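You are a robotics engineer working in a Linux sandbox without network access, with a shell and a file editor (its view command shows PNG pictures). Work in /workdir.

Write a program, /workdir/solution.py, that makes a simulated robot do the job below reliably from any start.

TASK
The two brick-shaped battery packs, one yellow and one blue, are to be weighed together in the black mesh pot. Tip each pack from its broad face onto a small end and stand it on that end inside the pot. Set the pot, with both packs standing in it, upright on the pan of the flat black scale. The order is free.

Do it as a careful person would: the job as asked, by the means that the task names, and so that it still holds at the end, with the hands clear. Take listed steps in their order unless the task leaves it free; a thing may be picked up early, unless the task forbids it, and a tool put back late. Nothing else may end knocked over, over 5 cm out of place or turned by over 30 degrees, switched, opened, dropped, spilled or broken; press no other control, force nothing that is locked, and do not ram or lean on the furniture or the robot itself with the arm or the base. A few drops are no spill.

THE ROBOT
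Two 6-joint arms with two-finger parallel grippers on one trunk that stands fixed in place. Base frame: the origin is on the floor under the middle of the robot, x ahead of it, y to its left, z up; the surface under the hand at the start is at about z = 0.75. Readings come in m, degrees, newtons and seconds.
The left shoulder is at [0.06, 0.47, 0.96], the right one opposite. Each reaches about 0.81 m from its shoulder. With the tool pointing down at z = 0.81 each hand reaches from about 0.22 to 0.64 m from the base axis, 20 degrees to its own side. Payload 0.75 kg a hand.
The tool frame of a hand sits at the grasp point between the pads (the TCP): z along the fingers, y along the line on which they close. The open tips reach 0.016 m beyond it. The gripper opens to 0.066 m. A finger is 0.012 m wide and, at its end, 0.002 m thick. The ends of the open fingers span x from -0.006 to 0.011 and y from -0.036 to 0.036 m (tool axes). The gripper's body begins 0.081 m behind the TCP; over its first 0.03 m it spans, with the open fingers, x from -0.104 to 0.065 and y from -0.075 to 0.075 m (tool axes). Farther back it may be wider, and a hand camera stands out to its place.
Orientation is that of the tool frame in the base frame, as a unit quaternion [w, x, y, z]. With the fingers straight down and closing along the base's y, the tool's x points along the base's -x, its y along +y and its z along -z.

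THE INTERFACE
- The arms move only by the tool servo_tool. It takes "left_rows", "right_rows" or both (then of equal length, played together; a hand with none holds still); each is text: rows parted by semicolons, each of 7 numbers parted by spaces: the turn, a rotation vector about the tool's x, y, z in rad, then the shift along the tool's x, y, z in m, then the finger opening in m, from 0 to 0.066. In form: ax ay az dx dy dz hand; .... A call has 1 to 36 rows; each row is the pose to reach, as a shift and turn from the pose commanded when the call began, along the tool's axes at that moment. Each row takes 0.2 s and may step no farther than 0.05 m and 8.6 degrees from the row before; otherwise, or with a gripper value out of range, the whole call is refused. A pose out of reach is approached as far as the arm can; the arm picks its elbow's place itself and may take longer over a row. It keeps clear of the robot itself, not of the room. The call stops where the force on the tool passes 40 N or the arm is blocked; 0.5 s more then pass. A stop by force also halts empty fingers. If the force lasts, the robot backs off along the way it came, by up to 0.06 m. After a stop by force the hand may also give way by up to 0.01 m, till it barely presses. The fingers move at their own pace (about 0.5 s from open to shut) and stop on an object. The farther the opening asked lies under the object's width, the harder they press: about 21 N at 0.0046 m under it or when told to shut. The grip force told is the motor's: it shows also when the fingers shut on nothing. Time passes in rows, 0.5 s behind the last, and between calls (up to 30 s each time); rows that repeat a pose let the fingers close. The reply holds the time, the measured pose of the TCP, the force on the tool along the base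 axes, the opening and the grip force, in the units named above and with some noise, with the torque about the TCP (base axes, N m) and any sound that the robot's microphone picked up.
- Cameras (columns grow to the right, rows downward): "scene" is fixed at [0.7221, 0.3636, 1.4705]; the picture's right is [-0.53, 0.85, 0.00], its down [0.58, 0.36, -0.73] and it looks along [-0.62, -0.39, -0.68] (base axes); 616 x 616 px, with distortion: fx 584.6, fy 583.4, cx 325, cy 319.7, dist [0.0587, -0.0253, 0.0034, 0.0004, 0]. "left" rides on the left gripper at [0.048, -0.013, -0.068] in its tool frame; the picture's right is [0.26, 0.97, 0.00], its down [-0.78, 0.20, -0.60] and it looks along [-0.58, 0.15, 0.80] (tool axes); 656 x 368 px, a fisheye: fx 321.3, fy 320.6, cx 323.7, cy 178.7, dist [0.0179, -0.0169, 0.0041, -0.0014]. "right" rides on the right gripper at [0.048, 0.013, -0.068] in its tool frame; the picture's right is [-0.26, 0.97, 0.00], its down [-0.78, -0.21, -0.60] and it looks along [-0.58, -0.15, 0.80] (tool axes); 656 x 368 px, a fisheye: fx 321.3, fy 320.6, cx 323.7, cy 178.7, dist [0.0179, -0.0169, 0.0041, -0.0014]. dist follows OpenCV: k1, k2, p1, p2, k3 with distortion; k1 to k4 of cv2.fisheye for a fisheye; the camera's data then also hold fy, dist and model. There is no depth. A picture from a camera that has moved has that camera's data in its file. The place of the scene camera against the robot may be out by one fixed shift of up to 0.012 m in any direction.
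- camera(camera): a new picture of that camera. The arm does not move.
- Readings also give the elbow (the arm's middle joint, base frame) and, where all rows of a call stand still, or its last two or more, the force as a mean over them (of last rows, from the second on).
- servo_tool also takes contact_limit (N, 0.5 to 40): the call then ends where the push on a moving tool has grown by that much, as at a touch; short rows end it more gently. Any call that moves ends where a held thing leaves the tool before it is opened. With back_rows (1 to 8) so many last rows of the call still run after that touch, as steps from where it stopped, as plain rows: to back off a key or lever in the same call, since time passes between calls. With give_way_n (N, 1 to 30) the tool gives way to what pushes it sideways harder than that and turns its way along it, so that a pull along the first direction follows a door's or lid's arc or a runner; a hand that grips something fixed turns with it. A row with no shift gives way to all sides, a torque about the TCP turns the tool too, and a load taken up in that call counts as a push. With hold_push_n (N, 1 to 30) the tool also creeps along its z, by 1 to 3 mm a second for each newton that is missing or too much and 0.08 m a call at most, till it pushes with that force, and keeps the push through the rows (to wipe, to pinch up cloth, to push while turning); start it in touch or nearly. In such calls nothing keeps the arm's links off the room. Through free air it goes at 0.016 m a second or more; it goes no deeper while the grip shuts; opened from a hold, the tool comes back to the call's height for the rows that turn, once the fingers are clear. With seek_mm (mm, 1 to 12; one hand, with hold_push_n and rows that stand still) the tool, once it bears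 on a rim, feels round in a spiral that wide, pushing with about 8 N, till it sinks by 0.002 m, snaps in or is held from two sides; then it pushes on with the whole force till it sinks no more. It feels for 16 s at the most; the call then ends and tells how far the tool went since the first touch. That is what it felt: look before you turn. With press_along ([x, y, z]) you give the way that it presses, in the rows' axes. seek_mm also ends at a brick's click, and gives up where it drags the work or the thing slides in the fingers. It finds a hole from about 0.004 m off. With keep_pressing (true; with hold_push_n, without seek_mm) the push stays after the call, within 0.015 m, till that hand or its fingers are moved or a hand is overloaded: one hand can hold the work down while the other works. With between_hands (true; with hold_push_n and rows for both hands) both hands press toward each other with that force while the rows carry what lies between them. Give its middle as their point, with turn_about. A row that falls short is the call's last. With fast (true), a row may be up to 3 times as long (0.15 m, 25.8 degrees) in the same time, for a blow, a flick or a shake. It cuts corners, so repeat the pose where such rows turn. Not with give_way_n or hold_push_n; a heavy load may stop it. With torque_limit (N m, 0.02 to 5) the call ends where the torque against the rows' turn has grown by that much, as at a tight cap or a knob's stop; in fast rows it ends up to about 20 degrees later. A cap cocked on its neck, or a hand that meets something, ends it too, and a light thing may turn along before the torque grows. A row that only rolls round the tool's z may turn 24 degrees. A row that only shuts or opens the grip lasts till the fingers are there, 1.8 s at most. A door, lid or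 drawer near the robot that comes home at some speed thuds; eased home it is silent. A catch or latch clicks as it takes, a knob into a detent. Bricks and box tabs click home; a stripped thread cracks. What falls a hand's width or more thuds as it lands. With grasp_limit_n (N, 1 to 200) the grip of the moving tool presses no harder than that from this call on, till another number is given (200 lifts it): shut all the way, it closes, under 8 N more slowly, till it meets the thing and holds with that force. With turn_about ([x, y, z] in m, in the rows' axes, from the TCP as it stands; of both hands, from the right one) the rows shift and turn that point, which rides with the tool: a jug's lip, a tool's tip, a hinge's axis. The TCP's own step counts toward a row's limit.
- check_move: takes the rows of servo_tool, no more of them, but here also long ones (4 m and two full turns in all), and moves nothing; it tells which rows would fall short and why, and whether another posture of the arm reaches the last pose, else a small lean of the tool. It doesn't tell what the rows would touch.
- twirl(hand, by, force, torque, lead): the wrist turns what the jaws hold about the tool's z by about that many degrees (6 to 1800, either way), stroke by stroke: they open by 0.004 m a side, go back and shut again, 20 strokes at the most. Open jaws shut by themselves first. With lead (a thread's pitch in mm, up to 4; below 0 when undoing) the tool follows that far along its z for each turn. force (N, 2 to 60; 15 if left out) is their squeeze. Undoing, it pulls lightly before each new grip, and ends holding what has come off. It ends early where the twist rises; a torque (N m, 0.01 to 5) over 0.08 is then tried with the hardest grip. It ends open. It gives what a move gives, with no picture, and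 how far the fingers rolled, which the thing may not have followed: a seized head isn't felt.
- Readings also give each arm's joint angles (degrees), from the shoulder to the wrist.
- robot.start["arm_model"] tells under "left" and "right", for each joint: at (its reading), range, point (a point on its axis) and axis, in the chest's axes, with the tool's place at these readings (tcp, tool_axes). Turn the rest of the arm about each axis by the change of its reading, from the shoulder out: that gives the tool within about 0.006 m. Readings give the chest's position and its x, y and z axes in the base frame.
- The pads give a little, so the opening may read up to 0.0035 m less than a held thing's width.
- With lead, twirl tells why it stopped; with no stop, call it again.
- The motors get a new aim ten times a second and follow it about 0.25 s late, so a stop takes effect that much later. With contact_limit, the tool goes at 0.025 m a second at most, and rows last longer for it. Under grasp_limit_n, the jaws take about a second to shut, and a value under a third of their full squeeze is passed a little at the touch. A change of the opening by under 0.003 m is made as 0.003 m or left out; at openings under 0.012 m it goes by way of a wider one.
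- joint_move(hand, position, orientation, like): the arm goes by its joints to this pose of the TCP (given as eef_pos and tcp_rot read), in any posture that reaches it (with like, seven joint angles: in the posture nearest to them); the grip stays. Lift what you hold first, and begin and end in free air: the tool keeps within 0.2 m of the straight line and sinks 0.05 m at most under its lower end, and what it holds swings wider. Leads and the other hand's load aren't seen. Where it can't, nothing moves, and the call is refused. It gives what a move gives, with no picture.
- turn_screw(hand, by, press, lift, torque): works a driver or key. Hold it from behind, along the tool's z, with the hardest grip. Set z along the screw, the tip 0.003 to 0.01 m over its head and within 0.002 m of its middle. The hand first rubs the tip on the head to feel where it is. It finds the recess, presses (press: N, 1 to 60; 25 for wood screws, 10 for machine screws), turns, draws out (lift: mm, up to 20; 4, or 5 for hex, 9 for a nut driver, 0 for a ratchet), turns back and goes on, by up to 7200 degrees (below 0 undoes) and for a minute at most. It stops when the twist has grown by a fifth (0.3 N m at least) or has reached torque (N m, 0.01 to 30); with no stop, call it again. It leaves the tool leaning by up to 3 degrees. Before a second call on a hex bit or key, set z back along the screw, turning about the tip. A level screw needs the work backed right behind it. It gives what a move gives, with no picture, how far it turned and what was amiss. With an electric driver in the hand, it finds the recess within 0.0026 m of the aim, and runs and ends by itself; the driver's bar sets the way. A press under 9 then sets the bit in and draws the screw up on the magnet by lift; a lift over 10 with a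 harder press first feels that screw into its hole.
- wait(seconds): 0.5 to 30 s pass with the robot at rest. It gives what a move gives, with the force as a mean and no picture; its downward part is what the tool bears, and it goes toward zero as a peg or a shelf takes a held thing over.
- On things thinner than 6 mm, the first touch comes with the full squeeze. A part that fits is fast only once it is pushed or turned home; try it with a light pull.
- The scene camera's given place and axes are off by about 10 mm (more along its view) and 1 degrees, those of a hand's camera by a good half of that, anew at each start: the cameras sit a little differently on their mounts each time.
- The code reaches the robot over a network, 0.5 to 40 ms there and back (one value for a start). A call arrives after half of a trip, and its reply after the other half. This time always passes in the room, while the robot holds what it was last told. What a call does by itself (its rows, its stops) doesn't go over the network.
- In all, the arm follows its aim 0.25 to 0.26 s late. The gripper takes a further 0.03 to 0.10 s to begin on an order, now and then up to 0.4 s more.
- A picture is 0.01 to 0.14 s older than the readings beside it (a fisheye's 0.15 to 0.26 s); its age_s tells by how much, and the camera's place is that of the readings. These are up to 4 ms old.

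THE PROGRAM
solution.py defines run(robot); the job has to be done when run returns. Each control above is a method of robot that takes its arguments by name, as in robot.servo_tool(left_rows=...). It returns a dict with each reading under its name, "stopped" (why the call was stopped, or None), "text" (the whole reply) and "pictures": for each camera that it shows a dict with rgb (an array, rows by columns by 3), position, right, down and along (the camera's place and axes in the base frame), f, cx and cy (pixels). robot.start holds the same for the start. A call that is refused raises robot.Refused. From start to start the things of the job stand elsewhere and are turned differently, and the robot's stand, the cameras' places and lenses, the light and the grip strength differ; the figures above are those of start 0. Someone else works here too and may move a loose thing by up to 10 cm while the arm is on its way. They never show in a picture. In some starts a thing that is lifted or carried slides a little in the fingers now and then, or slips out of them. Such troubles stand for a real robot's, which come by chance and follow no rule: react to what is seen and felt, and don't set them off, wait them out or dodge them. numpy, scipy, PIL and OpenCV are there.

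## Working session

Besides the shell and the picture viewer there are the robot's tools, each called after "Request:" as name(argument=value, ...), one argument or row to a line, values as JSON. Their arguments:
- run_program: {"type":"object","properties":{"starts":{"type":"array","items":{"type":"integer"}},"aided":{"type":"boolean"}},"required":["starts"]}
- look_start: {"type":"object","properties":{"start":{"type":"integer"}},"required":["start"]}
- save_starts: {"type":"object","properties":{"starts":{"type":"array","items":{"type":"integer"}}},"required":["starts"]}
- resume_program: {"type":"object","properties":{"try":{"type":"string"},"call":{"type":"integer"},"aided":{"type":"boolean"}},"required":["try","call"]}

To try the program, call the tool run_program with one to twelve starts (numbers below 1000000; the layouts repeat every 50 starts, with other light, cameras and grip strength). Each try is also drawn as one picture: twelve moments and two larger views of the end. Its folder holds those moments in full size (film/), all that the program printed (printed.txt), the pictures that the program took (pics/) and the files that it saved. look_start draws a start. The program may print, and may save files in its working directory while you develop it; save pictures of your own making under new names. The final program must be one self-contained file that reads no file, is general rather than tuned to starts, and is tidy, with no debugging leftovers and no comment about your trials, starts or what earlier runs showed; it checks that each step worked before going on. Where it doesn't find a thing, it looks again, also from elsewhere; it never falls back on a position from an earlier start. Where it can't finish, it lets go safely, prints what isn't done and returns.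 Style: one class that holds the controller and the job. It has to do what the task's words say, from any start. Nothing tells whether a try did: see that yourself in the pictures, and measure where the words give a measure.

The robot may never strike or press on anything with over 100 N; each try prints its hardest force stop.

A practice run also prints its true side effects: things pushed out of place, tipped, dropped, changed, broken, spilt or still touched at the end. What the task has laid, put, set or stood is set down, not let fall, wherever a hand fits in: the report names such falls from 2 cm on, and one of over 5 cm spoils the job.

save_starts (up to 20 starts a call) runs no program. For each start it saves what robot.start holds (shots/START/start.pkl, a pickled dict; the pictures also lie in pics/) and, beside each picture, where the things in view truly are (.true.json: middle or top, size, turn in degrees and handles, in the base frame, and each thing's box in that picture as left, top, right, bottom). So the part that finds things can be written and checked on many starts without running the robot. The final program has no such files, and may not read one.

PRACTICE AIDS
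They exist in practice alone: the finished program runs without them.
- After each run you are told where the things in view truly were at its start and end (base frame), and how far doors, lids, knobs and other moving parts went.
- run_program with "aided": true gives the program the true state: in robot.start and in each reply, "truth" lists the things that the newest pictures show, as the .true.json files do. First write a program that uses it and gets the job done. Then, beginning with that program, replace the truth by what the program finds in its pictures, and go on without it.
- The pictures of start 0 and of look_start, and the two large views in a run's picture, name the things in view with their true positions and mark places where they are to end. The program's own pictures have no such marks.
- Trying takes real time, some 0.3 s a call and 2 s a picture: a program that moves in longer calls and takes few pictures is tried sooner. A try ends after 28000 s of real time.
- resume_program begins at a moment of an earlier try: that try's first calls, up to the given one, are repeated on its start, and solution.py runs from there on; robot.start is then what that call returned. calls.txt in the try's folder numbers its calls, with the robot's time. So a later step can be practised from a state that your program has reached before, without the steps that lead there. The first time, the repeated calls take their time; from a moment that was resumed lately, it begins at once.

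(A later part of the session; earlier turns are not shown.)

```bash
cd /workdir && wc -l src/*.py && cat build.py ed.py && cat src/job.py
```

```text
  139 src/cal.py
   95 src/cam.py
   42 src/dev.py
  210 src/find.py
  227 src/geo.py
  650 src/job.py
 1363 total
import sys
s=''.join(open(f'/workdir/src/{f}.py').read() for f in 'geo cam cal find job'.split())
if 'final' in sys.argv:s=''.join(l for l in s.splitlines(True) if not l.rstrip().endswith('# dev'))
else:s+=open('/workdir/src/dev.py').read().replace("    print('.'*3000)\n","")
open('/workdir/solution.py','w').write(s);compile(s,'s','exec')
def sub(f,a,b):
    s=open(f).read();assert s.count(a)>=1,(f,a);open(f,'w').write(s.replace(a,b))
def between(f,a,b,new):
    s=open(f).read();i=s.index(a);j=s.index(b,i);open(f,'w').write(s[:i]+new+s[j:])
G,M,C,F,J,D=['/workdir/src/%s.py'%n for n in 'geo cam cal find job dev'.split()]


# ---------------------------------------------------------------- grasps and room

def grip_pose(point, heading, pitch):
    """The tool pose that has the middle of the fingertips at a point."""
    return tool_pose(point, heading, pitch) @ frame(-PADS)


def sighting_pose(spot, distance, heading, pitch, slant):
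    """The tool pose that has a spot at that distance from the camera, slanting that far from the fingers' line."""
    sight = np.array([-np.sin(slant), 0, np.cos(slant)]) * distance + CAMERA
    return tool_pose(spot, heading, pitch) @ frame(-sight)


def survey_pose(hand, x, y, z, heading, pitch):
    side = 1 if hand == "left" else -1
    return tool_pose((x, side * y, z), side * heading * DEG, pitch * DEG)


def grasps(name, pose, tipping):
    """Ways to hold a thing: the pot by its rim, a standing pack by its top, a lying one across its length."""
    middle, axis = pose[:3, 3], upright_axis(pose)
    if name == "pot":
        spot, distance, slant, opening, width = middle + UP * POT_HEIGHT, 0.16, 22, 0.03, 0.004
        holds = [(spot + level(heading + side * np.pi / 2) * 0.0388 - UP * 0.022, heading, pitch)
                 for heading in np.arange(0, 360, 30) * DEG for side in (-1, 1) for pitch in (0, 10, 20)]
    elif axis == 0:
        spot, distance, slant, opening, width = middle, 0.17, 42, 0.046, PACK[2]
        holds = [(middle + UP * (PACK[0] / 2 - 0.01), heading_of(side * pose[:3, 1]), -14) for side in (-1, 1)]
    else:
        spot, distance, slant, opening, width = middle, 0.145, 28, 0.052, PACK[3 - axis]
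        holds = [(middle + side * pose[:3, 0] * 0.015 * tipping + UP * (0.0065 - PACK[axis] / 2),
                  heading_of(side * pose[:3, 0]), pitch)
                 for side in (-1, 1) for pitch in ((-30, -22) if tipping else (-15, 0, 15))]
    return [SimpleNamespace(pose=grip_pose(point, heading, pitch * DEG), heading=heading, pitch=pitch * DEG,
                            sighting=sighting_pose(spot, distance, heading, pitch * DEG, slant * DEG),
                            opening=opening, width=width, cost=(name == "pot") * (pitch / 20) ** 2) for point, heading, pitch in holds]


def setting_pose(name, held, foot, heading, pitch):
    """The tool pose, near that heading and pitch, in which the held thing rests squarely on a spot."""
    pose = tool_pose((0, 0, 0), heading, pitch)
    thing = pose @ held
    axis = upright_axis(thing)
    lean = np.cross(thing[:3, axis] * np.sign(thing[2, axis]), UP)
    pose = frame(rotation=turn(lean / np.sinc(np.arcsin(np.linalg.norm(lean)) / np.pi))) @ pose
    return frame(foot + UP * (PACK[axis] / 2 if name in PACKS else 0) - (pose @ held)[:3, 3]) @ pose


def body_points(name):
    """Points on a thing's surface, in its own frame."""
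    if name == "pot":
        return np.concatenate([ring(POT_RADIUS, height, 4) for height in (0.0, POT_HEIGHT)]).reshape(-1, 3)
    if name == "scale":
        return np.array(list(itertools.product((-0.5, 0, 0.5), (-0.5, 0, 0.5), (-1, 0)))) * SCALE
    return np.array(list(itertools.product((-0.5, 0, 0.5), (-0.5, 0.5), (-0.5, 0.5)))) * PACK


def finger_points(opening):
    return finger_sections(opening)[:, ::3].reshape(-1, 3)


def cells(points):
    """Rows and columns of the room's height map under the points."""
    columns, rows = np.int32((points[..., :2] - [0, -0.8]) / CELL).T
    return rows.clip(0, MAP_SHAPE[0] - 1), columns.clip(0, MAP_SHAPE[1] - 1)


def stamp(heights, points, height):
    """Set the height map to a height over the convex patch under the points."""
    patch = np.zeros(heights.shape, np.uint8)
    cv2.fillConvexPoly(patch, cv2.convexHull(np.transpose(cells(points)[::-1]).copy()), 1)
    heights[patch > 0] = height


def clearance(arm, angles, heights, points):
    """By how much the arm, and by how much the given points of the tool frame, stay above the height map."""
    pose, _, places = forward(arm, angles)
    links = np.concatenate([np.linspace(places[4], end, 5) for end in (places[2], carry(pose, (0, 0, -0.14)))])
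    body = np.r_[carry(pose, GRIPPER) - UP * 0.01, links - UP * 0.06]
    return [(part[:, 2] - heights[cells(part)]).min() for part in (body, carry(pose, points))]


class Setback(Exception):
    """A step didn't go as planned, so the robot has to look again and plan anew."""


class Job:
    """Sets the pot on the scale's pan and stands both battery packs in it."""

    def __init__(self, robot):
        self.robot = robot
        self.arms = {hand: read_arm(robot.start, hand) for hand in HANDS}
        self.things = {}
        self.unsure = set()
        self.failed = []
        self.clutter = np.zeros(MAP_SHAPE, np.float32)
        self.front = None
        self.hand = None

    # ------------------------------------------------------------ moving

    def read(self, reply):
        """Take over the joint readings, sharpened by the finer reading of the TCP."""
        for hand, arm in self.arms.items():
            angles = np.radians(reply[hand + "_joint angles"])[JOINTS]
            pose, jacobian, _ = forward(arm, angles)
            miss, jacobian = reply[hand + "_eef_pos"] + arm.shift - pose[:3, 3], jacobian[:3]
            arm.angles = angles + jacobian.T @ np.linalg.solve(jacobian @ jacobian.T + 0.03 * np.eye(3), miss)
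            arm.width = reply[hand + "_gripper_width"]

    def posture(self, hand):
        return self.arms[hand].angles + self.arms[hand].offsets

    def where(self, hand):
        return forward(self.arms[hand], self.posture(hand))[0]

    def command(self, aims):
        """Play rows of joint aims, given for one hand or both."""
        for first in range(0, max(map(len, aims.values())), 36):
            rows = {}
            for hand, path in aims.items():
                arm = self.arms[hand]
                origin = inverse(forward(arm, arm.aim)[0])
                moves = [origin @ forward(arm, angles)[0] for angles in path[first:first + 36]]
                rows[hand + "_rows"] = ";".join(
                    " ".join(f"{value:.6f}" for value in (*turn_vector(move[:3, :3]), *move[:3, 3], arm.opening))
                    for move in moves)
            try:
                reply = self.robot.servo_tool(**rows)
            except self.robot.Refused as refusal:
                raise Setback(refusal)
            self.read(reply)
            cut = reply["stopped"] or ("the arm fell short" if "short by" in reply["text"] else None)
            for hand, path in aims.items():
                self.arms[hand].aim = self.arms[hand].angles.copy() if cut else path[first:first + 36][-1]
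            if cut:
                print('   text', reply["text"][-200:].replace(chr(10), ' '))  # dev
                raise Setback(cut)

    def follow(self, paths, rest=False):
        """Follow rows of true joint angles; each joint is led by about as much as its friction holds it back."""
        aims = {}
        for hand, path in paths.items():
            arm = self.arms[hand]
            path = np.asarray(path) - arm.offsets
            lead = known = arm.aim - arm.angles
            aims[hand] = []
            for angles, step in zip(path, np.diff(path, axis=0, prepend=[arm.angles])):
                low, high = friction(angles)
                known = known * np.exp(-np.abs(angles - arm.angles).max())
                lead = np.clip(lead + 8 * step, np.minimum(known, low), np.maximum(known, high))
                aims[hand].append(angles + lead)
            aims[hand] += aims[hand][-1:] + [path[-1] + friction(path[-1]).mean(0)] * (5 if rest else 0)
        self.command(aims)

    def line(self, hand, pose, step=0.012, rest=False):
        arm = self.arms[hand]
        path = straight(arm, self.posture(hand), pose)
        if path is None:
            raise Setback("a pose is out of reach")
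        self.follow({hand: paced(arm, path, step)}, rest)

    def home_in(self, hand, pose, tolerance):
        """Go straight to a pose and trim away what is left over, without the shoulder, which sticks the most."""
        self.line(hand, pose, 0.007)
        weights = np.array([1, 1, 0.6, 0.03, 0.03, 0.03])
        errors = []  # dev
        for _ in range(4):
            here, jacobian, _ = forward(self.arms[hand], self.posture(hand))
            error = pose_error(pose, here) * weights
            errors.append(pose_error(pose, here)[:3] * 1000)  # dev
            if np.linalg.norm(error[:3]) < tolerance:
                break
            step = np.linalg.lstsq(jacobian * weights[:, None] * [1, 0, 1, 1, 1, 1], error, rcond=None)[0]
            self.follow({hand: [self.posture(hand) + step]})
        print('   home', *np.round(errors, 1), np.round(pose_error(pose, self.where(hand))[3:] / DEG, 1))  # dev

    def grip(self, hand, opening):
        """Set the fingers' opening while the arm holds still."""
        arm = self.arms[hand]
        arm.opening = opening
        self.command({hand: [arm.angles + friction(arm.angles).mean(0)] * 4})

    def heights(self, without=None, margin=0.016):
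        """A map of how high the room reaches, with the things widened by a margin."""
        heights = TABLE + 0.03 * self.clutter
        for name in ("scale", *PACKS, "pot"):
            if name != without and name in self.things and not (without == "pot" and self.is_in_pot(name)):
                points = carry(self.things[name].pose, body_points(name))
                stamp(heights, points, points[:, 2].max())
        heights[:, :int(0.175 / CELL)] = TABLE + 0.09
        heights[:, int(0.69 / CELL):] = TABLE + 0.25
        return cv2.dilate(heights, cv2.getStructuringElement(cv2.MORPH_ELLIPSE, (2 * round(margin / CELL) + 1,) * 2))

    def travel(self, hand, pose, rest=False):
        """Go to a pose, rising on the way only as far as it takes to clear everything."""
        arm, end = self.arms[hand], reach(self.arms[hand], pose)
        if end is None:
            raise Setback("a pose is out of reach")
        points = finger_points(max(arm.opening, arm.width))
        if arm.load:
            points = np.r_[points, carry(arm.load.held, body_points(arm.load.name))]
        heights, path = self.heights(arm.load and arm.load.name), sweep(arm, self.posture(hand), end)
        for _ in range(3):
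            lifts = [max(np.subtract((0.005, 0.024 if arm.load else 0.018), clearance(arm, angles, heights, points))) for angles in path]
            lifts = uniform_filter1d(maximum_filter1d(np.maximum(lifts, 0), 5), 3)
            path = [moved_to(arm, angles, forward(arm, angles)[0][:3, 3] + UP * lift) for angles, lift in zip(path, lifts)]
        if any(reach(arm, forward(arm, angles)[0]) is None for angles in path[2:-2]):
            raise Setback("there is no clear way for the " + hand + " hand")
        self.follow({hand: paced(arm, np.array([self.posture(hand), *path, end]), 0.02 if arm.load else 0.03)}, rest)

    def use(self, hand):
        """Hand the middle of the work top over to one arm; the other waits at its own side."""
        if self.hand not in (None, hand):
            self.travel(self.hand, survey_pose(self.hand, *OUTER[-1]), rest=True)
        self.hand = hand

    # ------------------------------------------------------------ seeing

    def look(self, hand):
        view = make_view(hand, self.arms[hand], self.robot.camera(camera=hand)["pictures"][hand])
        LOG.view(view)  # dev
        return view

    def tour(self):
        """Pictures of the whole work top, taken with both hands, which take turns in the middle."""
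        self.use(None)
        views = []
        for stops in zip(INNER + OUTER, OUTER + INNER):
            paths = {hand: sweep(arm, self.posture(hand), reach(arm, survey_pose(hand, *stop)))
                     for (hand, arm), stop in zip(self.arms.items(), stops)}
            rows = max(len(paced(self.arms[hand], path, 0.03)) for hand, path in paths.items())
            self.hand = HANDS[stops[1] in INNER]
            self.follow({hand: paced(self.arms[hand], path, 0.03, rows) for hand, path in paths.items()}, rest=True)
            views += [self.look(hand) for hand in HANDS]
        return views

    def survey(self):
        """Look over the work top, calibrate the arms by those pictures and find the things."""
        views = self.tour()
        fingertips = {hand: find_fingertips([view for view in views if view.hand == hand]) for hand in HANDS}
        pairs = match_views(views)
        matches = calibrate(self.arms, views, pairs, fingertips, [], (20, 8, 3, 1.5, 1))
        for view in views:
            view.clear = clear_mask(view)
        self.things = {}
        for name in THINGS:
            self.find(name, views)
        landmarks = [landmark(name, thing.pose, views) for name, thing in self.things.items()]
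        calibrate(self.arms, views, pairs, fingertips, landmarks, (1, 0.7))
        print('calibrated', matches)  # dev
        for name, thing in self.things.items():
            self.things[name] = refit(name, thing.views, self.seated(name), [0.006, 0.006, 0.004, 0.05])
            LOG.thing(name, self.things[name])  # dev
        self.map_clutter(views)

    def map_clutter(self, views):
        """Find the work top's front edge, and mark where something other than the things of the job lies on it."""
        plan = floor_plan(TABLE + 0.005, CELL / 2)
        bare = [hiding(view, self.things) for view in views]
        busy = cv2.GaussianBlur(np.abs(level_edges(bare, plan, 0.4)), (0, 0), 1.5) > 0.2
        depths = plan[0, :, 0]
        self.front = depths[(busy.mean(0) > 0.6) & (depths < 0.4)].max(initial=0.22)
        self.clutter[:] = 1
        self.clutter[cells(plan.reshape(-1, 3))] = 0
        self.clutter[cells(plan[busy & (depths > self.front + 0.008)])] = 1
        print('front', self.front)  # dev
        for name in self.things.keys() - {"scale"}:
            shadow = carry(self.things[name].pose, body_points(name))[:, None] + ring(0.024, 0.0, 4).reshape(-1, 3)
            stamp(self.clutter, shadow.reshape(-1, 3), 0)

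    def floors(self, view, pixel):
        """The heights that a pack seen at a pixel may rest at: the work top's or the scale's."""
        if "scale" not in self.things:
            return [TABLE]
        spot = carry(inverse(self.things["scale"].pose), drop_to(view, pixel, TABLE + SCALE[2] + 0.02))
< truncated lines 297-382 >
...ings
        return known and apart(self.things[name].pose, self.things["pot"].pose) < POT_RADIUS

    def nearest_hand(self, pose):
        return min(HANDS, key=lambda hand: np.linalg.norm(pose[:2, 3] - self.arms[hand].points[0, :2]))

    def cost(self, hand, pose, heights, opening, rise):
        """How awkward it is to come down to a pose from that far above it."""
        arm = self.arms[hand]
        low, high = reach(arm, pose), reach(arm, raised(pose, rise))
        if low is None or high is None or np.abs(low - high).max() > 50 * DEG:
            return np.inf
        body, fingers = clearance(arm, low, heights, finger_points(opening))
        if body < 0 or np.linalg.norm(carry(pose, GRIPPER)[:, :2] - arm.points[0, :2], axis=1).min() < 0.14:
            return np.inf
        return strain(low) + strain(high) + 6 * (fingers < 0) + max(0.03 - body, 0) * 30

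    def grasp_cost(self, hand, grasp, heights):
        cost = grasp.cost + self.cost(hand, grasp.pose, heights, grasp.opening, 0.05)
        if np.isfinite(cost):
            cost += 0.3 * min(strain(reach(self.arms[hand], grasp.sighting)), 4)
            cost += 2 * sum(mismatch(grasp.pose, pose) < 0.1 for pose in self.failed)
        return cost

    def free_spots(self, name, hands, room):
        """Free places on the work top, handy for those hands and not far from the thing, with their costs."""
        heights = self.heights(name, 0)
        heights[:, :int(self.front / CELL)] = np.inf
        spots = floor_plan(TABLE, 0.01).reshape(-1, 3).astype(float)
        space = (cv2.distanceTransform(np.uint8(heights < TABLE + 0.005), cv2.DIST_L2, 5) * CELL)[cells(spots)]
        costs = np.where(space > room, (np.maximum(room + 0.025 - space, 0) / 0.02) ** 2, np.inf)
        costs += 3 * np.linalg.norm(spots[:, :2] - self.things[name].pose[:2, 3], axis=1)
        ranks = costs.copy()
        for hand in hands:
            span = np.linalg.norm(spots[:, :2] - self.arms[hand].points[0, :2], axis=1)
            ranks += (np.maximum(span - 0.48, 0) / 0.07) ** 2 + (np.maximum(0.34 - span, 0) / 0.04) ** 2
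        chosen = []
        while len(chosen) < 10 and ranks.min() < 20:
            chosen.append((spots[ranks.argmin()], costs[ranks.argmin()]))
            ranks[np.linalg.norm(spots - chosen[-1][0], axis=1) < 0.028] = np.inf
        return chosen

    def plan(self, name, goals_for, tipping=False):
        """The hand, grasp and goal that take a thing on with the least awkwardness; None if there are none."""
        pose, heights, best = self.things[name].pose, self.heights(name), None
        for hand in HANDS:
            options = sorted(((self.grasp_cost(hand, grasp, heights), grasp) for grasp in grasps(name, pose, tipping)),
                             key=lambda option: option[0])[:30]
            goals = goals_for(name, hand, tipping) if np.isfinite(options[0][0]) else []
            for (first, grasp), goal in itertools.product(options, goals):
                bound = np.inf if best is None else best.cost
                if first + goal.cost >= bound:
                    continue
                held, pitch = inverse(grasp.pose) @ pose, grasp.pitch + tipping * np.pi / 2
                end = setting_pose(name, held, goal.foot, goal.heading, pitch)
                cost = first + goal.cost + self.cost(hand, end, goal.heights, grasp.opening, goal.rise)
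                if cost < bound:
                    cost += 0.15 * np.abs(reach(self.arms[hand], end) - reach(self.arms[hand], grasp.pose)).sum()
                if cost < bound:
                    cost += goal.sequel(end @ held)
                if cost < bound:
                    best = SimpleNamespace(cost=cost, name=name, hand=hand, grasp=grasp, goal=goal, held=held,
                                           pitch=pitch, tipping=tipping)
        print('   plan', name, best and (best.hand, round(float(best.cost), 2), best.goal.foot, round(best.goal.heading / DEG), round(best.pitch / DEG)))  # dev
        return best

    def goals_on_table(self, name, hand, tipping):
        """Free places to set a thing down at, rated by how well it can be taken on from there."""
        heights = self.heights(name)
        lying = name in PACKS and not tipping and upright_axis(self.things[name].pose) != 0
        taker = hand if lying else self.nearest_hand(self.pan())

        def sequel(pose):
            if name == "pot":
                return (np.linalg.norm(pose[:2, 3] - self.arms[taker].points[0, :2]) / 0.55) ** 8
            return min(self.grasp_cost(taker, grasp, heights) for grasp in grasps(name, pose, lying))

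        return [SimpleNamespace(foot=spot, heading=heading, cost=cost, rise=0.05, heights=heights, sequel=sequel, in_pot=False)
                for spot, cost in self.free_spots(name, {hand, taker}, 0.055 if lying or name == "pot" else 0.035)
                for heading in np.arange(0, 360, 20 if name in PACKS else 40) * DEG]

    def goals_on_pan(self, *_):
        heights = self.heights("pot")
        return [SimpleNamespace(foot=self.pan()[:3, 3], heading=heading, cost=0, rise=0.04, heights=heights,
                                sequel=lambda pose: 0, in_pot=False) for heading in np.arange(0, 360, 20) * DEG]

    def goals_in_pot(self, name, *_):
        """Places beside the pot's middle, opposite the other pack if that is in, with the fingers leaning inward."""
        pot, heights = self.things["pot"].pose, self.heights("pot")
        others = [self.things[other].pose for other in PACKS if other != name and self.is_in_pot(other)]
        outward = heading_of(pot[:3, 3] - self.arms[self.nearest_hand(pot)].points[0])
        headings = [heading_of(other[:3, 3] - pot[:3, 3]) for other in others] or outward + np.radians([-90, 90])
        return [SimpleNamespace(foot=pot[:3, 3] - level(heading) * 0.0175 + UP * POT_FLOOR, heading=heading, cost=0,
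                                rise=0.112, heights=np.minimum(heights, pot[2, 3]), sequel=lambda pose: 0, in_pot=True)
                for heading in headings]

    def left_to_do(self):
        """The things that aren't where they are to end."""
        if len(self.things) < len(THINGS):
            return ["pot", *PACKS]
        return (["pot"] * int(apart(self.things["pot"].pose, self.pan()) > 0.025)
                + [name for name in PACKS if not self.is_in_pot(name) or upright_axis(self.things[name].pose) != 0])

    def next_plan(self, name):
        """Take a thing straight on where that is easy, else to a place from which it will be."""
        if name == "pot":
            plan = self.plan(name, self.goals_on_pan)
        elif upright_axis(self.things[name].pose) == 0:
            plan = self.plan(name, self.goals_in_pot)
        else:
            plan = self.plan(name, self.goals_on_table, tipping=True)
        if plan is None or plan.cost > 4:
            shift = self.plan(name, self.goals_on_table)
            if shift is not None and (plan is None or shift.cost + 3 < plan.cost):
                plan = shift
        if plan is None:
            raise Setback("there is no way to take the " + name + " on")
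        return plan

    # ------------------------------------------------------------ handling

    def sight(self, plan, pose, least):
        """Look at the thing from a pose near the planned grasp, and fit the grasp to where it is."""
        name, view = plan.name, self.look_from(plan.hand, pose)
        self.unsure.add(name)
        if not (self.confirm(name, view, least) or self.find(name, [view])):
            raise Setback("the " + name + " isn't where it was")
        options = grasps(name, self.things[name].pose, plan.tipping)
        grasp = min(options, key=lambda grasp: mismatch(grasp.pose, plan.grasp.pose))
        if mismatch(grasp.pose, plan.grasp.pose) > 0.4:
            raise Setback("the " + name + " has been moved")
        return grasp

    def pick(self, plan):
        """Look at the thing from near by and again from just over the grasp, take it and check the grip."""
        name, hand, arm = plan.name, plan.hand, self.arms[plan.hand]
        sighting = plan.grasp.sighting
        if strain(reach(arm, sighting)) > 4:
            sighting = self.viewpoint([hand], self.middle(name), 0.18, 30)[1]
        grasp = self.sight(plan, sighting, GOOD_FIT)
        arm.opening = grasp.opening
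        grasp = self.sight(plan, raised(grasp.pose, 0.04), FAIR_FIT)
        pose = self.things[name].pose
        self.unsure.add(name)
        self.failed.append(grasp.pose)
        self.home_in(hand, grasp.pose, 0.0015)
        self.grip(hand, 0.0)
        print('   gripped', arm.width)  # dev
        plan.grasp, plan.origin, plan.held = grasp, pose, inverse(self.where(hand)) @ pose
        if name in PACKS:
            plan.held[1, 3] = 0.0
        arm.load = plan
        if not self.holds(hand):
            raise Setback("the fingers missed the " + name)

    def holds(self, hand):
        arm = self.arms[hand]
        return arm.load is not None and arm.width > 0.001 and abs(arm.width - arm.load.grasp.width) < 0.0045

    def beside_pot(self, plan, pose):
        """A pose near the one over the pot, from which the camera sees the pot past the held pack and the fingers."""
        arm, above = self.arms[plan.hand], frame(level(plan.goal.heading) * 0.02) @ raised(pose, plan.goal.rise)
        options = [(above @ frame((0, shift * np.sign(arm.seat[1, 3]), 0)), cost)
                   for shift, cost in ((0.075, 0), (0.05, 2), (-0.085, 3))]
        return min(options, key=lambda option: strain(reach(arm, option[0])) + option[1])[0]

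    def put(self, plan):
        """Carry the held thing over its goal, see how it hangs in the fingers and set it down."""
        name, hand, goal = plan.name, plan.hand, plan.goal
        pose = setting_pose(name, plan.held, goal.foot, goal.heading, plan.pitch)
        self.travel(hand, self.beside_pot(plan, pose) if goal.in_pot else raised(pose, 0.024), rest=True)
        if not self.holds(hand):
            raise Setback("the " + name + " slipped")
        view = self.look(hand)
        LOG.held(name, view, plan.held)  # dev
        held, fit = refit_held(name, view, plan.held)
        LOG.thing(name, SimpleNamespace(pose=view.tool @ held, fit=fit, views=[view]), 'held')  # dev
        if fit > FAIR_FIT:
            plan.held = held
        if goal.in_pot:
            if not self.confirm("pot", hiding(view, {name: SimpleNamespace(pose=view.tool @ plan.held)})):
                self.unsure.add("pot")
                raise Setback("the pot isn't where it was")
            goal = min(self.goals_in_pot(name), key=lambda other: abs(wrap(other.heading - goal.heading)))
            self.unsure |= {"pot", *filter(self.is_in_pot, PACKS)}
        pose = setting_pose(name, plan.held, goal.foot, goal.heading, plan.pitch)
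        if goal.in_pot:
            self.travel(hand, raised(pose, goal.rise))
            for height in (0.102, 0.076, 0.045):
                self.home_in(hand, raised(pose, height), 0.0015)
        self.set_down(hand, pose, goal.in_pot)

    def set_down(self, hand, pose, in_pot=False):
        """Lower the held thing till it bears the hand up, let go of it and draw the fingers back."""
        arm, plan = self.arms[hand], self.arms[hand].load
        self.home_in(hand, raised(pose, 0.008), 0.002)
        for depth in (0.002, 0.005, 0.008):
            self.line(hand, raised(pose, -depth), 0.003)
            print('   set', depth, pose_error(pose, self.where(hand))[:3] * 1000, arm.width)  # dev
            if self.where(hand)[2, 3] > pose[2, 3] - depth + 0.0025:
                break
        if not self.holds(hand):
            raise Setback("the " + plan.name + " slipped")
        in_pot and self.look(hand)  # dev
        self.note(plan.name, SimpleNamespace(pose=pose @ plan.held))
        arm.load = None
        self.grip(hand, plan.grasp.width + 0.006 if in_pot else plan.grasp.opening)
        self.withdraw(hand)

    def withdraw(self, hand):
        """Draw the fingers back along themselves, and open them only when they are clear."""
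        for distance in (0.015, 0.045):
            self.line(hand, self.where(hand) @ frame((0, 0, -distance)), 0.008)
        self.arms[hand].opening = OPEN

    def recover(self):
        """After a setback: put back what is still held, or free the fingers."""
        hand = self.hand
        if hand is None:
            return
        arm = self.arms[hand]
        if self.holds(hand):
            plan = arm.load
            foot = np.r_[plan.origin[:2, 3], carry(plan.origin, body_points(plan.name))[:, 2].min()]
            pose = setting_pose(plan.name, plan.held, foot, plan.grasp.heading, plan.grasp.pitch)
            self.travel(hand, raised(pose, 0.02))
            self.set_down(hand, pose)
        elif arm.opening < OPEN:
            if arm.load:
                self.things[arm.load.name].pose[:2, 3] = (self.where(hand) @ arm.load.held)[:2, 3]
                arm.load = None
                self.grip(hand, arm.width + 0.006)
            self.withdraw(hand)

    # ------------------------------------------------------------ the job

    def advance(self):
        """Do the next step; tell whether the job is done."""
        if len(self.things) < len(THINGS):
            self.survey()
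            return False
        while self.unsure:
            self.inspect(min(self.unsure, key=("pot", *PACKS, "scale").index))
        if not self.left_to_do():
            return True
        plan = self.next_plan(self.left_to_do()[0])
        self.pick(plan)
        self.put(plan)
        self.failed.pop()
        rest = self.left_to_do()
        if not rest or (plan.name == "pot" and "pot" not in rest):
            self.unsure.add("scale")
        return False

    def run(self):
        setbacks = 0
        for _ in range(30):
            try:
                self.recover()
                if setbacks > 8 or self.advance():
                    break
            except Setback as setback:
                setbacks += 1
                print("Setback:", setback)
        self.use(None)
        print("Not done: " + ", ".join(self.left_to_do()) if self.left_to_do() else "Done.")


def mismatch(a, b):
    """How far two poses are apart, in radians, with 15 mm counting as 0.3."""
    return np.linalg.norm(pose_error(a, b) * [20, 20, 20, 1, 1, 1])


def hiding(view, things):
    """A picture in which the given things count as out of sight."""
    view = copy(view)
    mask = np.ones(view.clear.shape, np.uint8)
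    for name, thing in things.items():
        points = carry(thing.pose, body_points(name))
        if (carry(inverse(view.pose), points)[:, 2] > 0).any():
            cv2.fillConvexPoly(mask, cv2.convexHull(np.int32(project(view, points))), 0)
    view.clear = view.clear * cv2.erode(mask, np.ones((11, 11), np.uint8))
    return view


def run(robot):
    Job(robot).run()
```

```bash
cd /workdir && sed -n 290,390p src/job.py
```

```text
        for pack in filter(self.is_in_pot, PACKS if name == "pot" else ()):
            self.things[pack].pose = frame(thing.pose[:3, 3] - self.things[name].pose[:3, 3]) @ self.things[pack].pose
        self.things[name] = thing

    def accept(self, name, thing, least):
        """Take over what was seen of a thing if it fits the pictures well enough."""
        if thing is None or thing.fit < least:
            return False
        self.note(name, thing)
        self.unsure.discard(name)
        return True

    def find(self, name, views):
        """Seek a thing anywhere in the pictures."""
        if name == "scale":
            found = find_scale(views)
        elif name == "pot":
            found = find_pot(views, (TABLE, TABLE + SCALE[2]))
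        else:
            found = find_pack(views, name, self.floors)
        best = max(found, key=lambda thing: thing.fit, default=None)
        best and LOG.thing(name, best, 'find %s' % np.sort([thing.fit for thing in found])[::-1][1:3])  # dev
        return self.accept(name, best, GOOD_FIT)

    def confirm(self, name, view, least=GOOD_FIT):
        """Sharpen a thing's pose by a near picture; tell whether it still is where it was."""
        spread = {"scale": [0.008, 0.008, 0.003, 0.05], "pot": [0.01, 0.01, 0.003]}.get(name, [0.008, 0.008, 0.004, 0.4])
        if name == "scale":
            view = hiding(view, {"pot": self.things["pot"]})
        seen = refit(name, [view], self.seated(name), spread)
        LOG.thing(name, seen, 'confirm' if least == GOOD_FIT else 'near')  # dev
        return self.accept(name, seen, FAIR_FIT if self.is_in_pot(name) else least)

    def viewpoint(self, hands, spot, distance, slant, taken=()):
        """A hand and an easy pose from which it sees a spot at that slant, from another side than those taken."""
        heights, options = self.heights(), []
        for hand, heading, more in itertools.product(hands, np.arange(0, 360, 20) * DEG, (0, 12, 24)):
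            pose = sighting_pose(spot, distance, heading, (slant + more - 26) * DEG, 26 * DEG)
            angles = reach(self.arms[hand], pose)
            if angles is not None and min(clearance(self.arms[hand], angles, heights, finger_points(OPEN))) > 0.015:
                alike = sum(max(view.tool[:2, 0] @ pose[:2, 0], 0) for view in taken)
                effort = 0.3 * np.abs(angles - self.posture(hand)).sum() + 3 * (hand != self.hand)
                options.append((strain(angles) + effort + 3 * alike + more / 10, hand, pose))
        if not options:
            raise Setback("there is no place to look from")
        return min(options, key=lambda option: option[0])[1:]

    def look_from(self, hand, pose):
        self.use(hand)
        self.travel(hand, pose, rest=True)
        return self.look(hand)

    def inspect(self, name):
        """Look at a thing from near by; if it isn't where it was, seek it from other sides and then everywhere."""
        views = []
        for distance, slant in ((0.2, 8 if name == "pot" or self.is_in_pot(name) else 30), (0.28, 20), (0.28, 35), (0.3, 10)):
            views.append(self.look_from(*self.viewpoint(HANDS, self.middle(name), distance, slant, views)))
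            if self.confirm(name, views[-1]) or self.find(name, views):
                break
        else:
            if not self.find(name, self.tour()):
                raise Setback("the " + name + " is not to be seen")
        for other in sorted(self.unsure, key=THINGS.index):
            self.confirm(other, views[-1])

    # ------------------------------------------------------------ planning

    def pan(self):
        return self.things["scale"].pose @ frame((0.018, 0, 0))

    def middle(self, name):
        return self.things[name].pose[:3, 3] + UP * (0.07 if name == "pot" else 0)

    def is_in_pot(self, name):
        known = name in PACKS and name in self.things and "pot" in self.things
        return known and apart(self.things[name].pose, self.things["pot"].pose) < POT_RADIUS

    def nearest_hand(self, pose):
        return min(HANDS, key=lambda hand: np.linalg.norm(pose[:2, 3] - self.arms[hand].points[0, :2]))

    def cost(self, hand, pose, heights, opening, rise):
        """How awkward it is to come down to a pose from that far above it."""
        arm = self.arms[hand]
        low, high = reach(arm, pose), reach(arm, raised(pose, rise))
        if low is None or high is None or np.abs(low - high).max() > 50 * DEG:
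            return np.inf
        body, fingers = clearance(arm, low, heights, finger_points(opening))
        if body < 0 or np.linalg.norm(carry(pose, GRIPPER)[:, :2] - arm.points[0, :2], axis=1).min() < 0.14:
            return np.inf
        return strain(low) + strain(high) + 6 * (fingers < 0) + max(0.03 - body, 0) * 30

    def grasp_cost(self, hand, grasp, heights):
        cost = grasp.cost + self.cost(hand, grasp.pose, heights, grasp.opening, 0.05)
        if np.isfinite(cost):
            cost += 0.3 * min(strain(reach(self.arms[hand], grasp.sighting)), 4)
            cost += 2 * sum(mismatch(grasp.pose, pose) < 0.1 for pose in self.failed)
        return cost

    def free_spots(self, name, hands, room):
        """Free places on the work top, handy for those hands and not far from the thing, with their costs."""
        heights = self.heights(name, 0)
```

```bash
cd /workdir && cat src/geo.py src/cam.py
```

```text
import functools
import itertools
from copy import copy
from types import SimpleNamespace

import cv2
import numpy as np
from scipy.ndimage import maximum_filter1d, uniform_filter1d
from scipy.optimize import least_squares
from scipy.spatial.transform import Rotation

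HANDS = ("left", "right")
PACKS = ("blue", "yellow")
THINGS = ("scale", "pot", *PACKS)
JOINTS = [0, 1, 3, 4, 5, 6]
DEG = np.pi / 180
UP = np.array([0.0, 0.0, 1.0])
OPEN = 0.066
TABLE = 0.75
SCALE = np.array([0.22, 0.17, 0.018])
POT_RADIUS, POT_HEIGHT, POT_FLOOR = 0.04, 0.098, 0.004
POT_RINGS = [(0.038, 0.0965), (0.0407, 0.0965), (0.038, 0.004), (0.0407, 0.0045)]
PACK = np.array([0.07, 0.026, 0.02])
# Half the size of a pack's coloured sleeve, and of its black body within the rounded edges.
SLEEVE, CAPS = np.array([0.0273, 0.0129, 0.0094]), np.array([0.0345, 0.0123, 0.0092])
SLEEVE_STROKES = 40
FACES = np.array([[0, 1, 0], [0, 0, 1], [0, -1, 0], [0, 0, -1], [1, 0, 0], [-1, 0, 0]])
# How a pack is turned when its length, its width or its thickness is upright.
RESTS = [np.eye(4)[order] for order in ([1, 2, 0, 3], [2, 0, 1, 3], [0, 1, 2, 3])]
TIP = 0.016
PADS = np.array([0.004, 0.0, TIP])
CAMERA = np.array([0.048, 0.0, -0.068])
# A finger's cross section: distance from the tip, least and greatest x, inner and outer face.
FINGER = np.array([[0, -1, 9, 0, 1], [50, -19, 18, 4.5, 25], [64, -26, 28, 6, 27], [92, -26, 28, 7, 27]]) / 1000
# Points on the gripper's body: the finger rails, and the housings on either side of them.
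GRIPPER = np.concatenate([list(itertools.product(*spans)) for spans in (
    ((-0.028, 0.028), np.linspace(-0.076, 0.076, 7), (-0.081, -0.115)),
    ((0.045, 0.066), np.linspace(-0.04, 0.04, 4), (-0.078, -0.115)),
    ((-0.055, -0.08, -0.11), (-0.025, 0, 0.025), (-0.094, -0.12)))])
# Poses from which the left hand looks over the middle and over its own side of the work top
# (x, y, z, heading, pitch); the right one mirrors them.
INNER = [(0.30, 0.20, 1.00, 0, -20), (0.44, 0.22, 0.97, -150, -15), (0.36, 0.06, 0.92, -150, -14),
         (0.42, 0.20, 0.95, -90, 10), (0.34, 0.08, 0.93, -100, 50), (0.40, 0.05, 0.93, -60, 25),
         (0.32, 0.17, 0.94, -40, -15), (0.33, 0.05, 0.97, -20, 10), (0.28, 0.00, 0.93, 0, 0),
         (0.24, 0.00, 0.99, 0, 15), (0.35, 0.02, 0.92, 30, -10), (0.42, 0.12, 0.93, 0, 40),
         (0.44, 0.18, 0.97, 100, -15), (0.34, 0.17, 0.95, 30, 0)]
OUTER = [(0.28, 0.36, 1.00, 0, -20), (0.30, 0.40, 0.93, -50, 0), (0.45, 0.38, 0.97, -110, -10),
         (0.44, 0.40, 0.92, -140, -25), (0.48, 0.42, 0.93, -30, 35), (0.48, 0.42, 1.05, -20, 10),
         (0.45, 0.38, 0.93, 0, -20), (0.30, 0.38, 0.92, 0, -28), (0.40, 0.40, 0.92, 50, -25),
         (0.38, 0.38, 0.95, 100, -5), (0.38, 0.40, 0.95, 10, 30), (0.40, 0.42, 1.08, 0, -10),
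         (0.28, 0.44, 0.95, -30, -20), (0.28, 0.44, 0.99, 0, -10)]
CELL, MAP_SHAPE = 0.004, (400, 200)
FAIR_FIT, GOOD_FIT = 0.48, 0.55


def turn(vector):
    """Rotation matrix of a rotation vector."""
    return cv2.Rodrigues(np.asarray(vector, float))[0]


def turn_vector(matrix):
    return Rotation.from_matrix(matrix).as_rotvec()


def frame(position=(0, 0, 0), rotation=np.eye(3)):
    pose = np.eye(4)
    pose[:3, :3], pose[:3, 3] = rotation, position
    return pose


def inverse(pose):
    return frame(-pose[:3, :3].T @ pose[:3, 3], pose[:3, :3].T)


def carry(pose, points):
    """Points given in a frame, expressed in that frame's parent."""
    return np.asarray(points, float) @ pose[:3, :3].T + pose[:3, 3]


def wrap(angle):
    return (angle + np.pi) % (2 * np.pi) - np.pi


def tool_pose(position, heading, pitch=0.0, roll=0.0):
    """The hand camera looks toward the heading; a positive pitch swings the fingertips that way."""
    rotation = Rotation.from_euler("ZYX", [heading, -pitch, roll]).as_matrix()
    return frame(position, rotation @ np.diag([-1.0, 1.0, -1.0]))


def heading_of(direction):
    return np.arctan2(direction[1], direction[0])


def level(heading):
    return np.array([np.cos(heading), np.sin(heading), 0.0])


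def apart(a, b):
    """The level distance between two poses."""
    return np.linalg.norm(a[:2, 3] - b[:2, 3])


def raised(pose, height):
    return frame(UP * height) @ pose


# ---------------------------------------------------------------- the arm's geometry

def forward(arm, angles):
    """TCP pose, Jacobian and joint places for the given joint angles."""
    rotation, shift = np.eye(3), np.zeros(3)
    places, axes = np.empty((6, 3)), np.empty((6, 3))
    for i in range(6):
        places[i], axes[i] = rotation @ arm.points[i] + shift, rotation @ arm.axes[i]
        rotation = rotation @ turn(arm.axes[i] * (angles[i] - arm.home[i]))
        shift = places[i] - rotation @ arm.points[i]
    pose, places = frame(shift + arm.shift, rotation) @ arm.tool, places + arm.shift
    return pose, np.vstack([np.cross(axes, pose[:3, 3] - places).T, axes.T]), places


def pose_error(goal, pose):
    return np.r_[goal[:3, 3] - pose[:3, 3], turn_vector(goal[:3, :3] @ pose[:3, :3].T)]


def swing(axis, a, b):
    """The angle about an axis that takes one direction to another."""
    return np.arctan2(np.linalg.det([axis, a, b]), a @ b - (a @ axis) * (b @ axis))


def reach(arm, goal):
    """Joint angles that put the TCP at a pose, with the elbow up and the wrist well bent; None if there are none."""
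    axes, (_, shoulder, elbow, _, wrist, _) = arm.axes, arm.points
    target = carry(goal @ inverse(arm.tool), wrist) - shoulder - arm.shift
    upper, fore = elbow - shoulder, wrist - elbow
    cosine = (target @ target - upper @ upper - fore @ fore) / 2 / np.sqrt((upper @ upper) * (fore @ fore))
    if not -0.85 < cosine < 0.9:
        return None
    change = np.zeros(6)
    change[0] = swing(axes[0], upper + fore, target)
    change[2] = np.arccos(cosine) - swing(axes[2], upper, fore)
    waist, bend = turn(axes[0] * change[0]), turn(axes[2] * change[2])
    change[1] = swing(axes[1], upper + bend @ fore, target @ waist)
    rest = (waist @ turn(axes[1] * change[1]) @ bend).T @ goal[:3, :3] @ arm.tool[:3, :3].T
    change[4] = np.arccos(np.clip(axes[3] @ rest @ axes[5], -1, 1)) - swing(axes[4], axes[3], axes[5])
    nod = turn(axes[4] * change[4])
    change[3] = swing(axes[3], nod @ axes[5], rest @ axes[5])
    change[5] = swing(axes[5], axes[4], (turn(axes[3] * change[3]) @ nod).T @ rest @ axes[4])
    angles = wrap(arm.home + change)
    read = angles - arm.offsets
    inside = (read > arm.limits[:, 0] + 3 * DEG).all() and (read < arm.limits[:, 1] - 3 * DEG).all()
    return angles if inside and angles[4] > 16 * DEG else None


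def strain(angles):
    """How awkward a posture is: stretched, folded, or with the wrist near straight or near its stops."""
    if angles is None:
        return np.inf
    _, _, elbow, forearm, wrist, roll = np.abs(angles) / DEG
    excess = np.array([(65 - elbow) / 25, (elbow - 125) / 15, (forearm - 120) / 30,
                       (45 - wrist) / 15, (wrist - 105) / 10, (roll - 140) / 15])
    return (np.maximum(excess, 0) ** 2).sum()


def straight(arm, start, goal):
    """Joint angles along the straight line from a posture to a pose, or None."""
    pose = forward(arm, start)[0]
    error = pose_error(goal, pose)
    shares = np.linspace(0, 1, 2 + int(np.linalg.norm(error[:3]) / 0.01))[1:]
    path = [start] + [reach(arm, frame(pose[:3, 3] + error[:3] * share, turn(error[3:] * share) @ pose[:3, :3]))
                      for share in shares]
    if any(angles is None for angles in path) or np.abs(np.diff(path, axis=0)).max() > 40 * DEG:
        return None


def moved_to(arm, angles, position):
    """Joint angles that have the TCP at a position while the wrist's joints stay as they are."""
    angles = angles.copy()
    for _ in range(3):
        pose, jacobian, _ = forward(arm, angles)
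        angles[:3] += np.linalg.solve(jacobian[:3, :3], position - pose[:3, 3]).clip(-0.3, 0.3)
    return angles


def sweep(arm, start, end):
    """Joint angles that take the TCP straight from one posture to another while the wrist turns evenly."""
    a, b = forward(arm, start)[0][:3, 3], forward(arm, end)[0][:3, 3]
    shares = np.linspace(0, 1, 2 + int(max(np.linalg.norm(b - a) / 0.012, np.abs(end - start).max() / 0.08)))
    return np.array([moved_to(arm, start + (end - start) * share, a + (b - a) * share) for share in shares])


def friction(angles):
    """How far each joint trails its aim, going down and going up; the shoulder also sags when it is stretched."""
    band = np.outer([-1, 1], [0.08, 0.55, 0.3, 0.18, 0.2, 0.1]) * DEG
    band[0, 1] -= 0.4 * DEG + 0.024 * angles[1]
    return band


def paced(arm, path, step, rows=2):
    """Cut a path into rows that start and end gently and are no longer than the step."""
    poses = [forward(arm, angles)[0] for angles in path]
    moves = np.array([pose_error(b, a) for a, b in zip(poses, poses[1:])])
    effort = np.max([np.linalg.norm(moves[:, :3], axis=1) / step, np.linalg.norm(moves[:, 3:], axis=1) / (6 * DEG),
                     np.abs(np.diff(path, axis=0)).max(1) / (8 * DEG)], axis=0)
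    effort = np.r_[0, np.cumsum(effort + 1e-9)]
    ramp = np.arange(1.0, max(rows, int(effort[-1]) + 3) + 1)
    speed = np.minimum(np.minimum(ramp, ramp[::-1]), 3)
    return np.transpose([np.interp(np.cumsum(speed) / speed.sum() * effort[-1], effort, joint) for joint in path.T])


def camera_pose(picture):
    axes = np.transpose([picture["right"], picture["down"], picture["along"]])
    return frame(picture["position"], Rotation.from_matrix(axes).as_matrix())


def read_arm(start, hand):
    model = start["arm_model"][hand]
    chest = frame(start["chest position"], Rotation.from_matrix(np.transpose(start["chest axes"])).as_matrix())
    axes = np.array(model["axis"])[JOINTS] @ chest[:3, :3].T
    tool = frame(model["tcp"], Rotation.from_matrix(np.transpose(model["tool_axes"])).as_matrix())
    home = np.radians(model["at"])[JOINTS]
    seat = inverse(chest @ tool) @ camera_pose(start["pictures"][hand])
    return SimpleNamespace(
        home=home, limits=np.radians(model["range"])[JOINTS], tool=chest @ tool,
        points=carry(chest, np.array(model["point"])[JOINTS]), axes=axes / np.linalg.norm(axes, axis=1)[:, None],
        aim=home.copy(), angles=home.copy(), scaled=np.zeros(15), offsets=np.zeros(6), shift=np.zeros(3),
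        seat=seat, mount=seat, opening=OPEN, width=OPEN, load=None)


# ---------------------------------------------------------------- cameras

def make_view(hand, arm, picture):
    view = SimpleNamespace(
        hand=hand, rgb=picture["rgb"], angles=arm.angles.copy(), opening=arm.width,
        layers=colour_layers(picture["rgb"]), slopes={},
        focal=np.float32([picture["f"], picture["fy"]]), centre=np.float32([picture["cx"], picture["cy"]]),
        bend=np.float32([*picture["dist"][3::-1], 1.0]),
        slack=inverse(forward(arm, arm.angles)[0]) @ frame(arm.shift) @ camera_pose(picture) @ inverse(arm.seat))
    place_view(view, arm)
    view.clear = clear_mask(view)
    return view


def colour_layers(rgb):
    """Brightness, and how yellow and how blue each pixel is against the picture's overall cast."""
    rgb = rgb.astype(np.float32)
    cast = np.median(rgb[::8, ::8].reshape(-1, 3), axis=0) + 5
    red, green, blue = cv2.split(cv2.GaussianBlur(rgb, (0, 0), 0.6) * (cast.mean() / cast))
    level = np.maximum(np.maximum(red, green), blue) + 40
    tints = {"yellow": np.minimum(np.minimum(red, green) - blue, 2 * (green - blue) - 1.1 * (red - blue)),
             "blue": np.minimum(blue - red, 3 * (blue - green))}
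    layers = {colour: np.clip(tint / level - 0.04, 0, 0.4) for colour, tint in tints.items()}
    return {name: np.float16(layer) for name, layer in dict(layers, shade=np.log(rgb.mean(2) / 100 + 0.2)).items()}


def place_view(view, arm):
    """Work out where the tool and the camera truly were, by the arm's calibration."""
    view.tool = forward(arm, view.angles + arm.offsets)[0] @ view.slack
    view.pose = view.tool @ arm.mount


def to_pixels(view, local):
    across = np.hypot(local[..., 0], local[..., 1]) + 1e-12
    angle = np.arctan2(across, local[..., 2])
    radius = angle * np.polyval(view.bend, np.minimum(angle, 1.5) ** 2)
    return local[..., :2] * (radius / across)[..., None] * view.focal + view.centre


def project(view, points):
    return to_pixels(view, (points - view.pose[:3, 3]) @ view.pose[:3, :3])


def camera_rays(view, pixels):
    flat = (np.asarray(pixels, float) - view.centre) / view.focal
    radius = np.linalg.norm(flat, axis=-1, keepdims=True) + 1e-12
    angle = radius
    for _ in range(6):
        angle = radius / np.polyval(view.bend, angle ** 2)
    return np.concatenate([flat * np.sin(angle) / radius, np.cos(angle)], axis=-1)


def drop_to(view, pixels, height):
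    """Where the pixels' rays meet the level plane at that height."""
    rays = camera_rays(view, pixels) @ view.pose[:3, :3].T
    return view.pose[:3, 3] + rays * ((height - view.pose[2, 3]) / np.minimum(rays[..., 2], -0.02))[..., None]


def match_views(views):
    """Pairs of rays (view, view, ray, ray) that look at the same spot of the work top."""
    sift = cv2.SIFT_create(900, contrastThreshold=0.012)
    found = []
    for view in views:
        keys, codes = sift.detectAndCompute(cv2.cvtColor(view.rgb, cv2.COLOR_RGB2GRAY), None)
        pixels = np.array([key.pt for key in keys]) - 0.25
        spots = drop_to(view, pixels, TABLE + 0.015)
        near = np.linalg.norm(spots - view.pose[:3, 3], axis=1) < 0.7
        found.append((pixels[near], spots[near], np.sqrt(codes / codes.sum(1, keepdims=True))[near]))
    pairs = []
    for i, j in itertools.combinations(range(len(views)), 2):
        (pixels_i, spots_i, codes_i), (pixels_j, spots_j, codes_j) = found[i], found[j]
        if min(len(pixels_i), len(pixels_j)) < 10:
            continue
        unlike = 1 - codes_i @ codes_j.T
        best, two = unlike.argmin(1), np.partition(unlike, 1, axis=1)[:, :2]
        good = (two[:, 0] < 0.55 * two[:, 1]) & (unlike.argmin(0)[best] == np.arange(len(best)))
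        good &= np.linalg.norm(spots_i - spots_j[best], axis=1) < 0.09
        good &= np.linalg.norm(pixels_i - pixels_j[best], axis=1) > 5
        if good.sum() >= 6:
            for a, b in zip(camera_rays(views[i], pixels_i[good][:60]), camera_rays(views[j], pixels_j[best[good]][:60])):
                pairs.append((i, j, a, b))
    return [np.array(column) for column in zip(*pairs)]


def ray_gaps(views, pairs):
    """By how many pixels the two rays of each pair miss each other."""
    poses = np.array([view.pose for view in views])
    first, second = poses[pairs[0]], poses[pairs[1]]
    a = np.einsum("nij,nj->ni", first[:, :3, :3], pairs[2])
    b = np.einsum("nij,nj->ni", second[:, :3, :3], pairs[3])
    base = second[:, :3, 3] - first[:, :3, 3]
    spread = np.sqrt((np.cross(base, a) ** 2 + np.cross(base, b) ** 2).sum(1))
    return (base * np.cross(a, b)).sum(1) / spread * views[0].focal[0]
```

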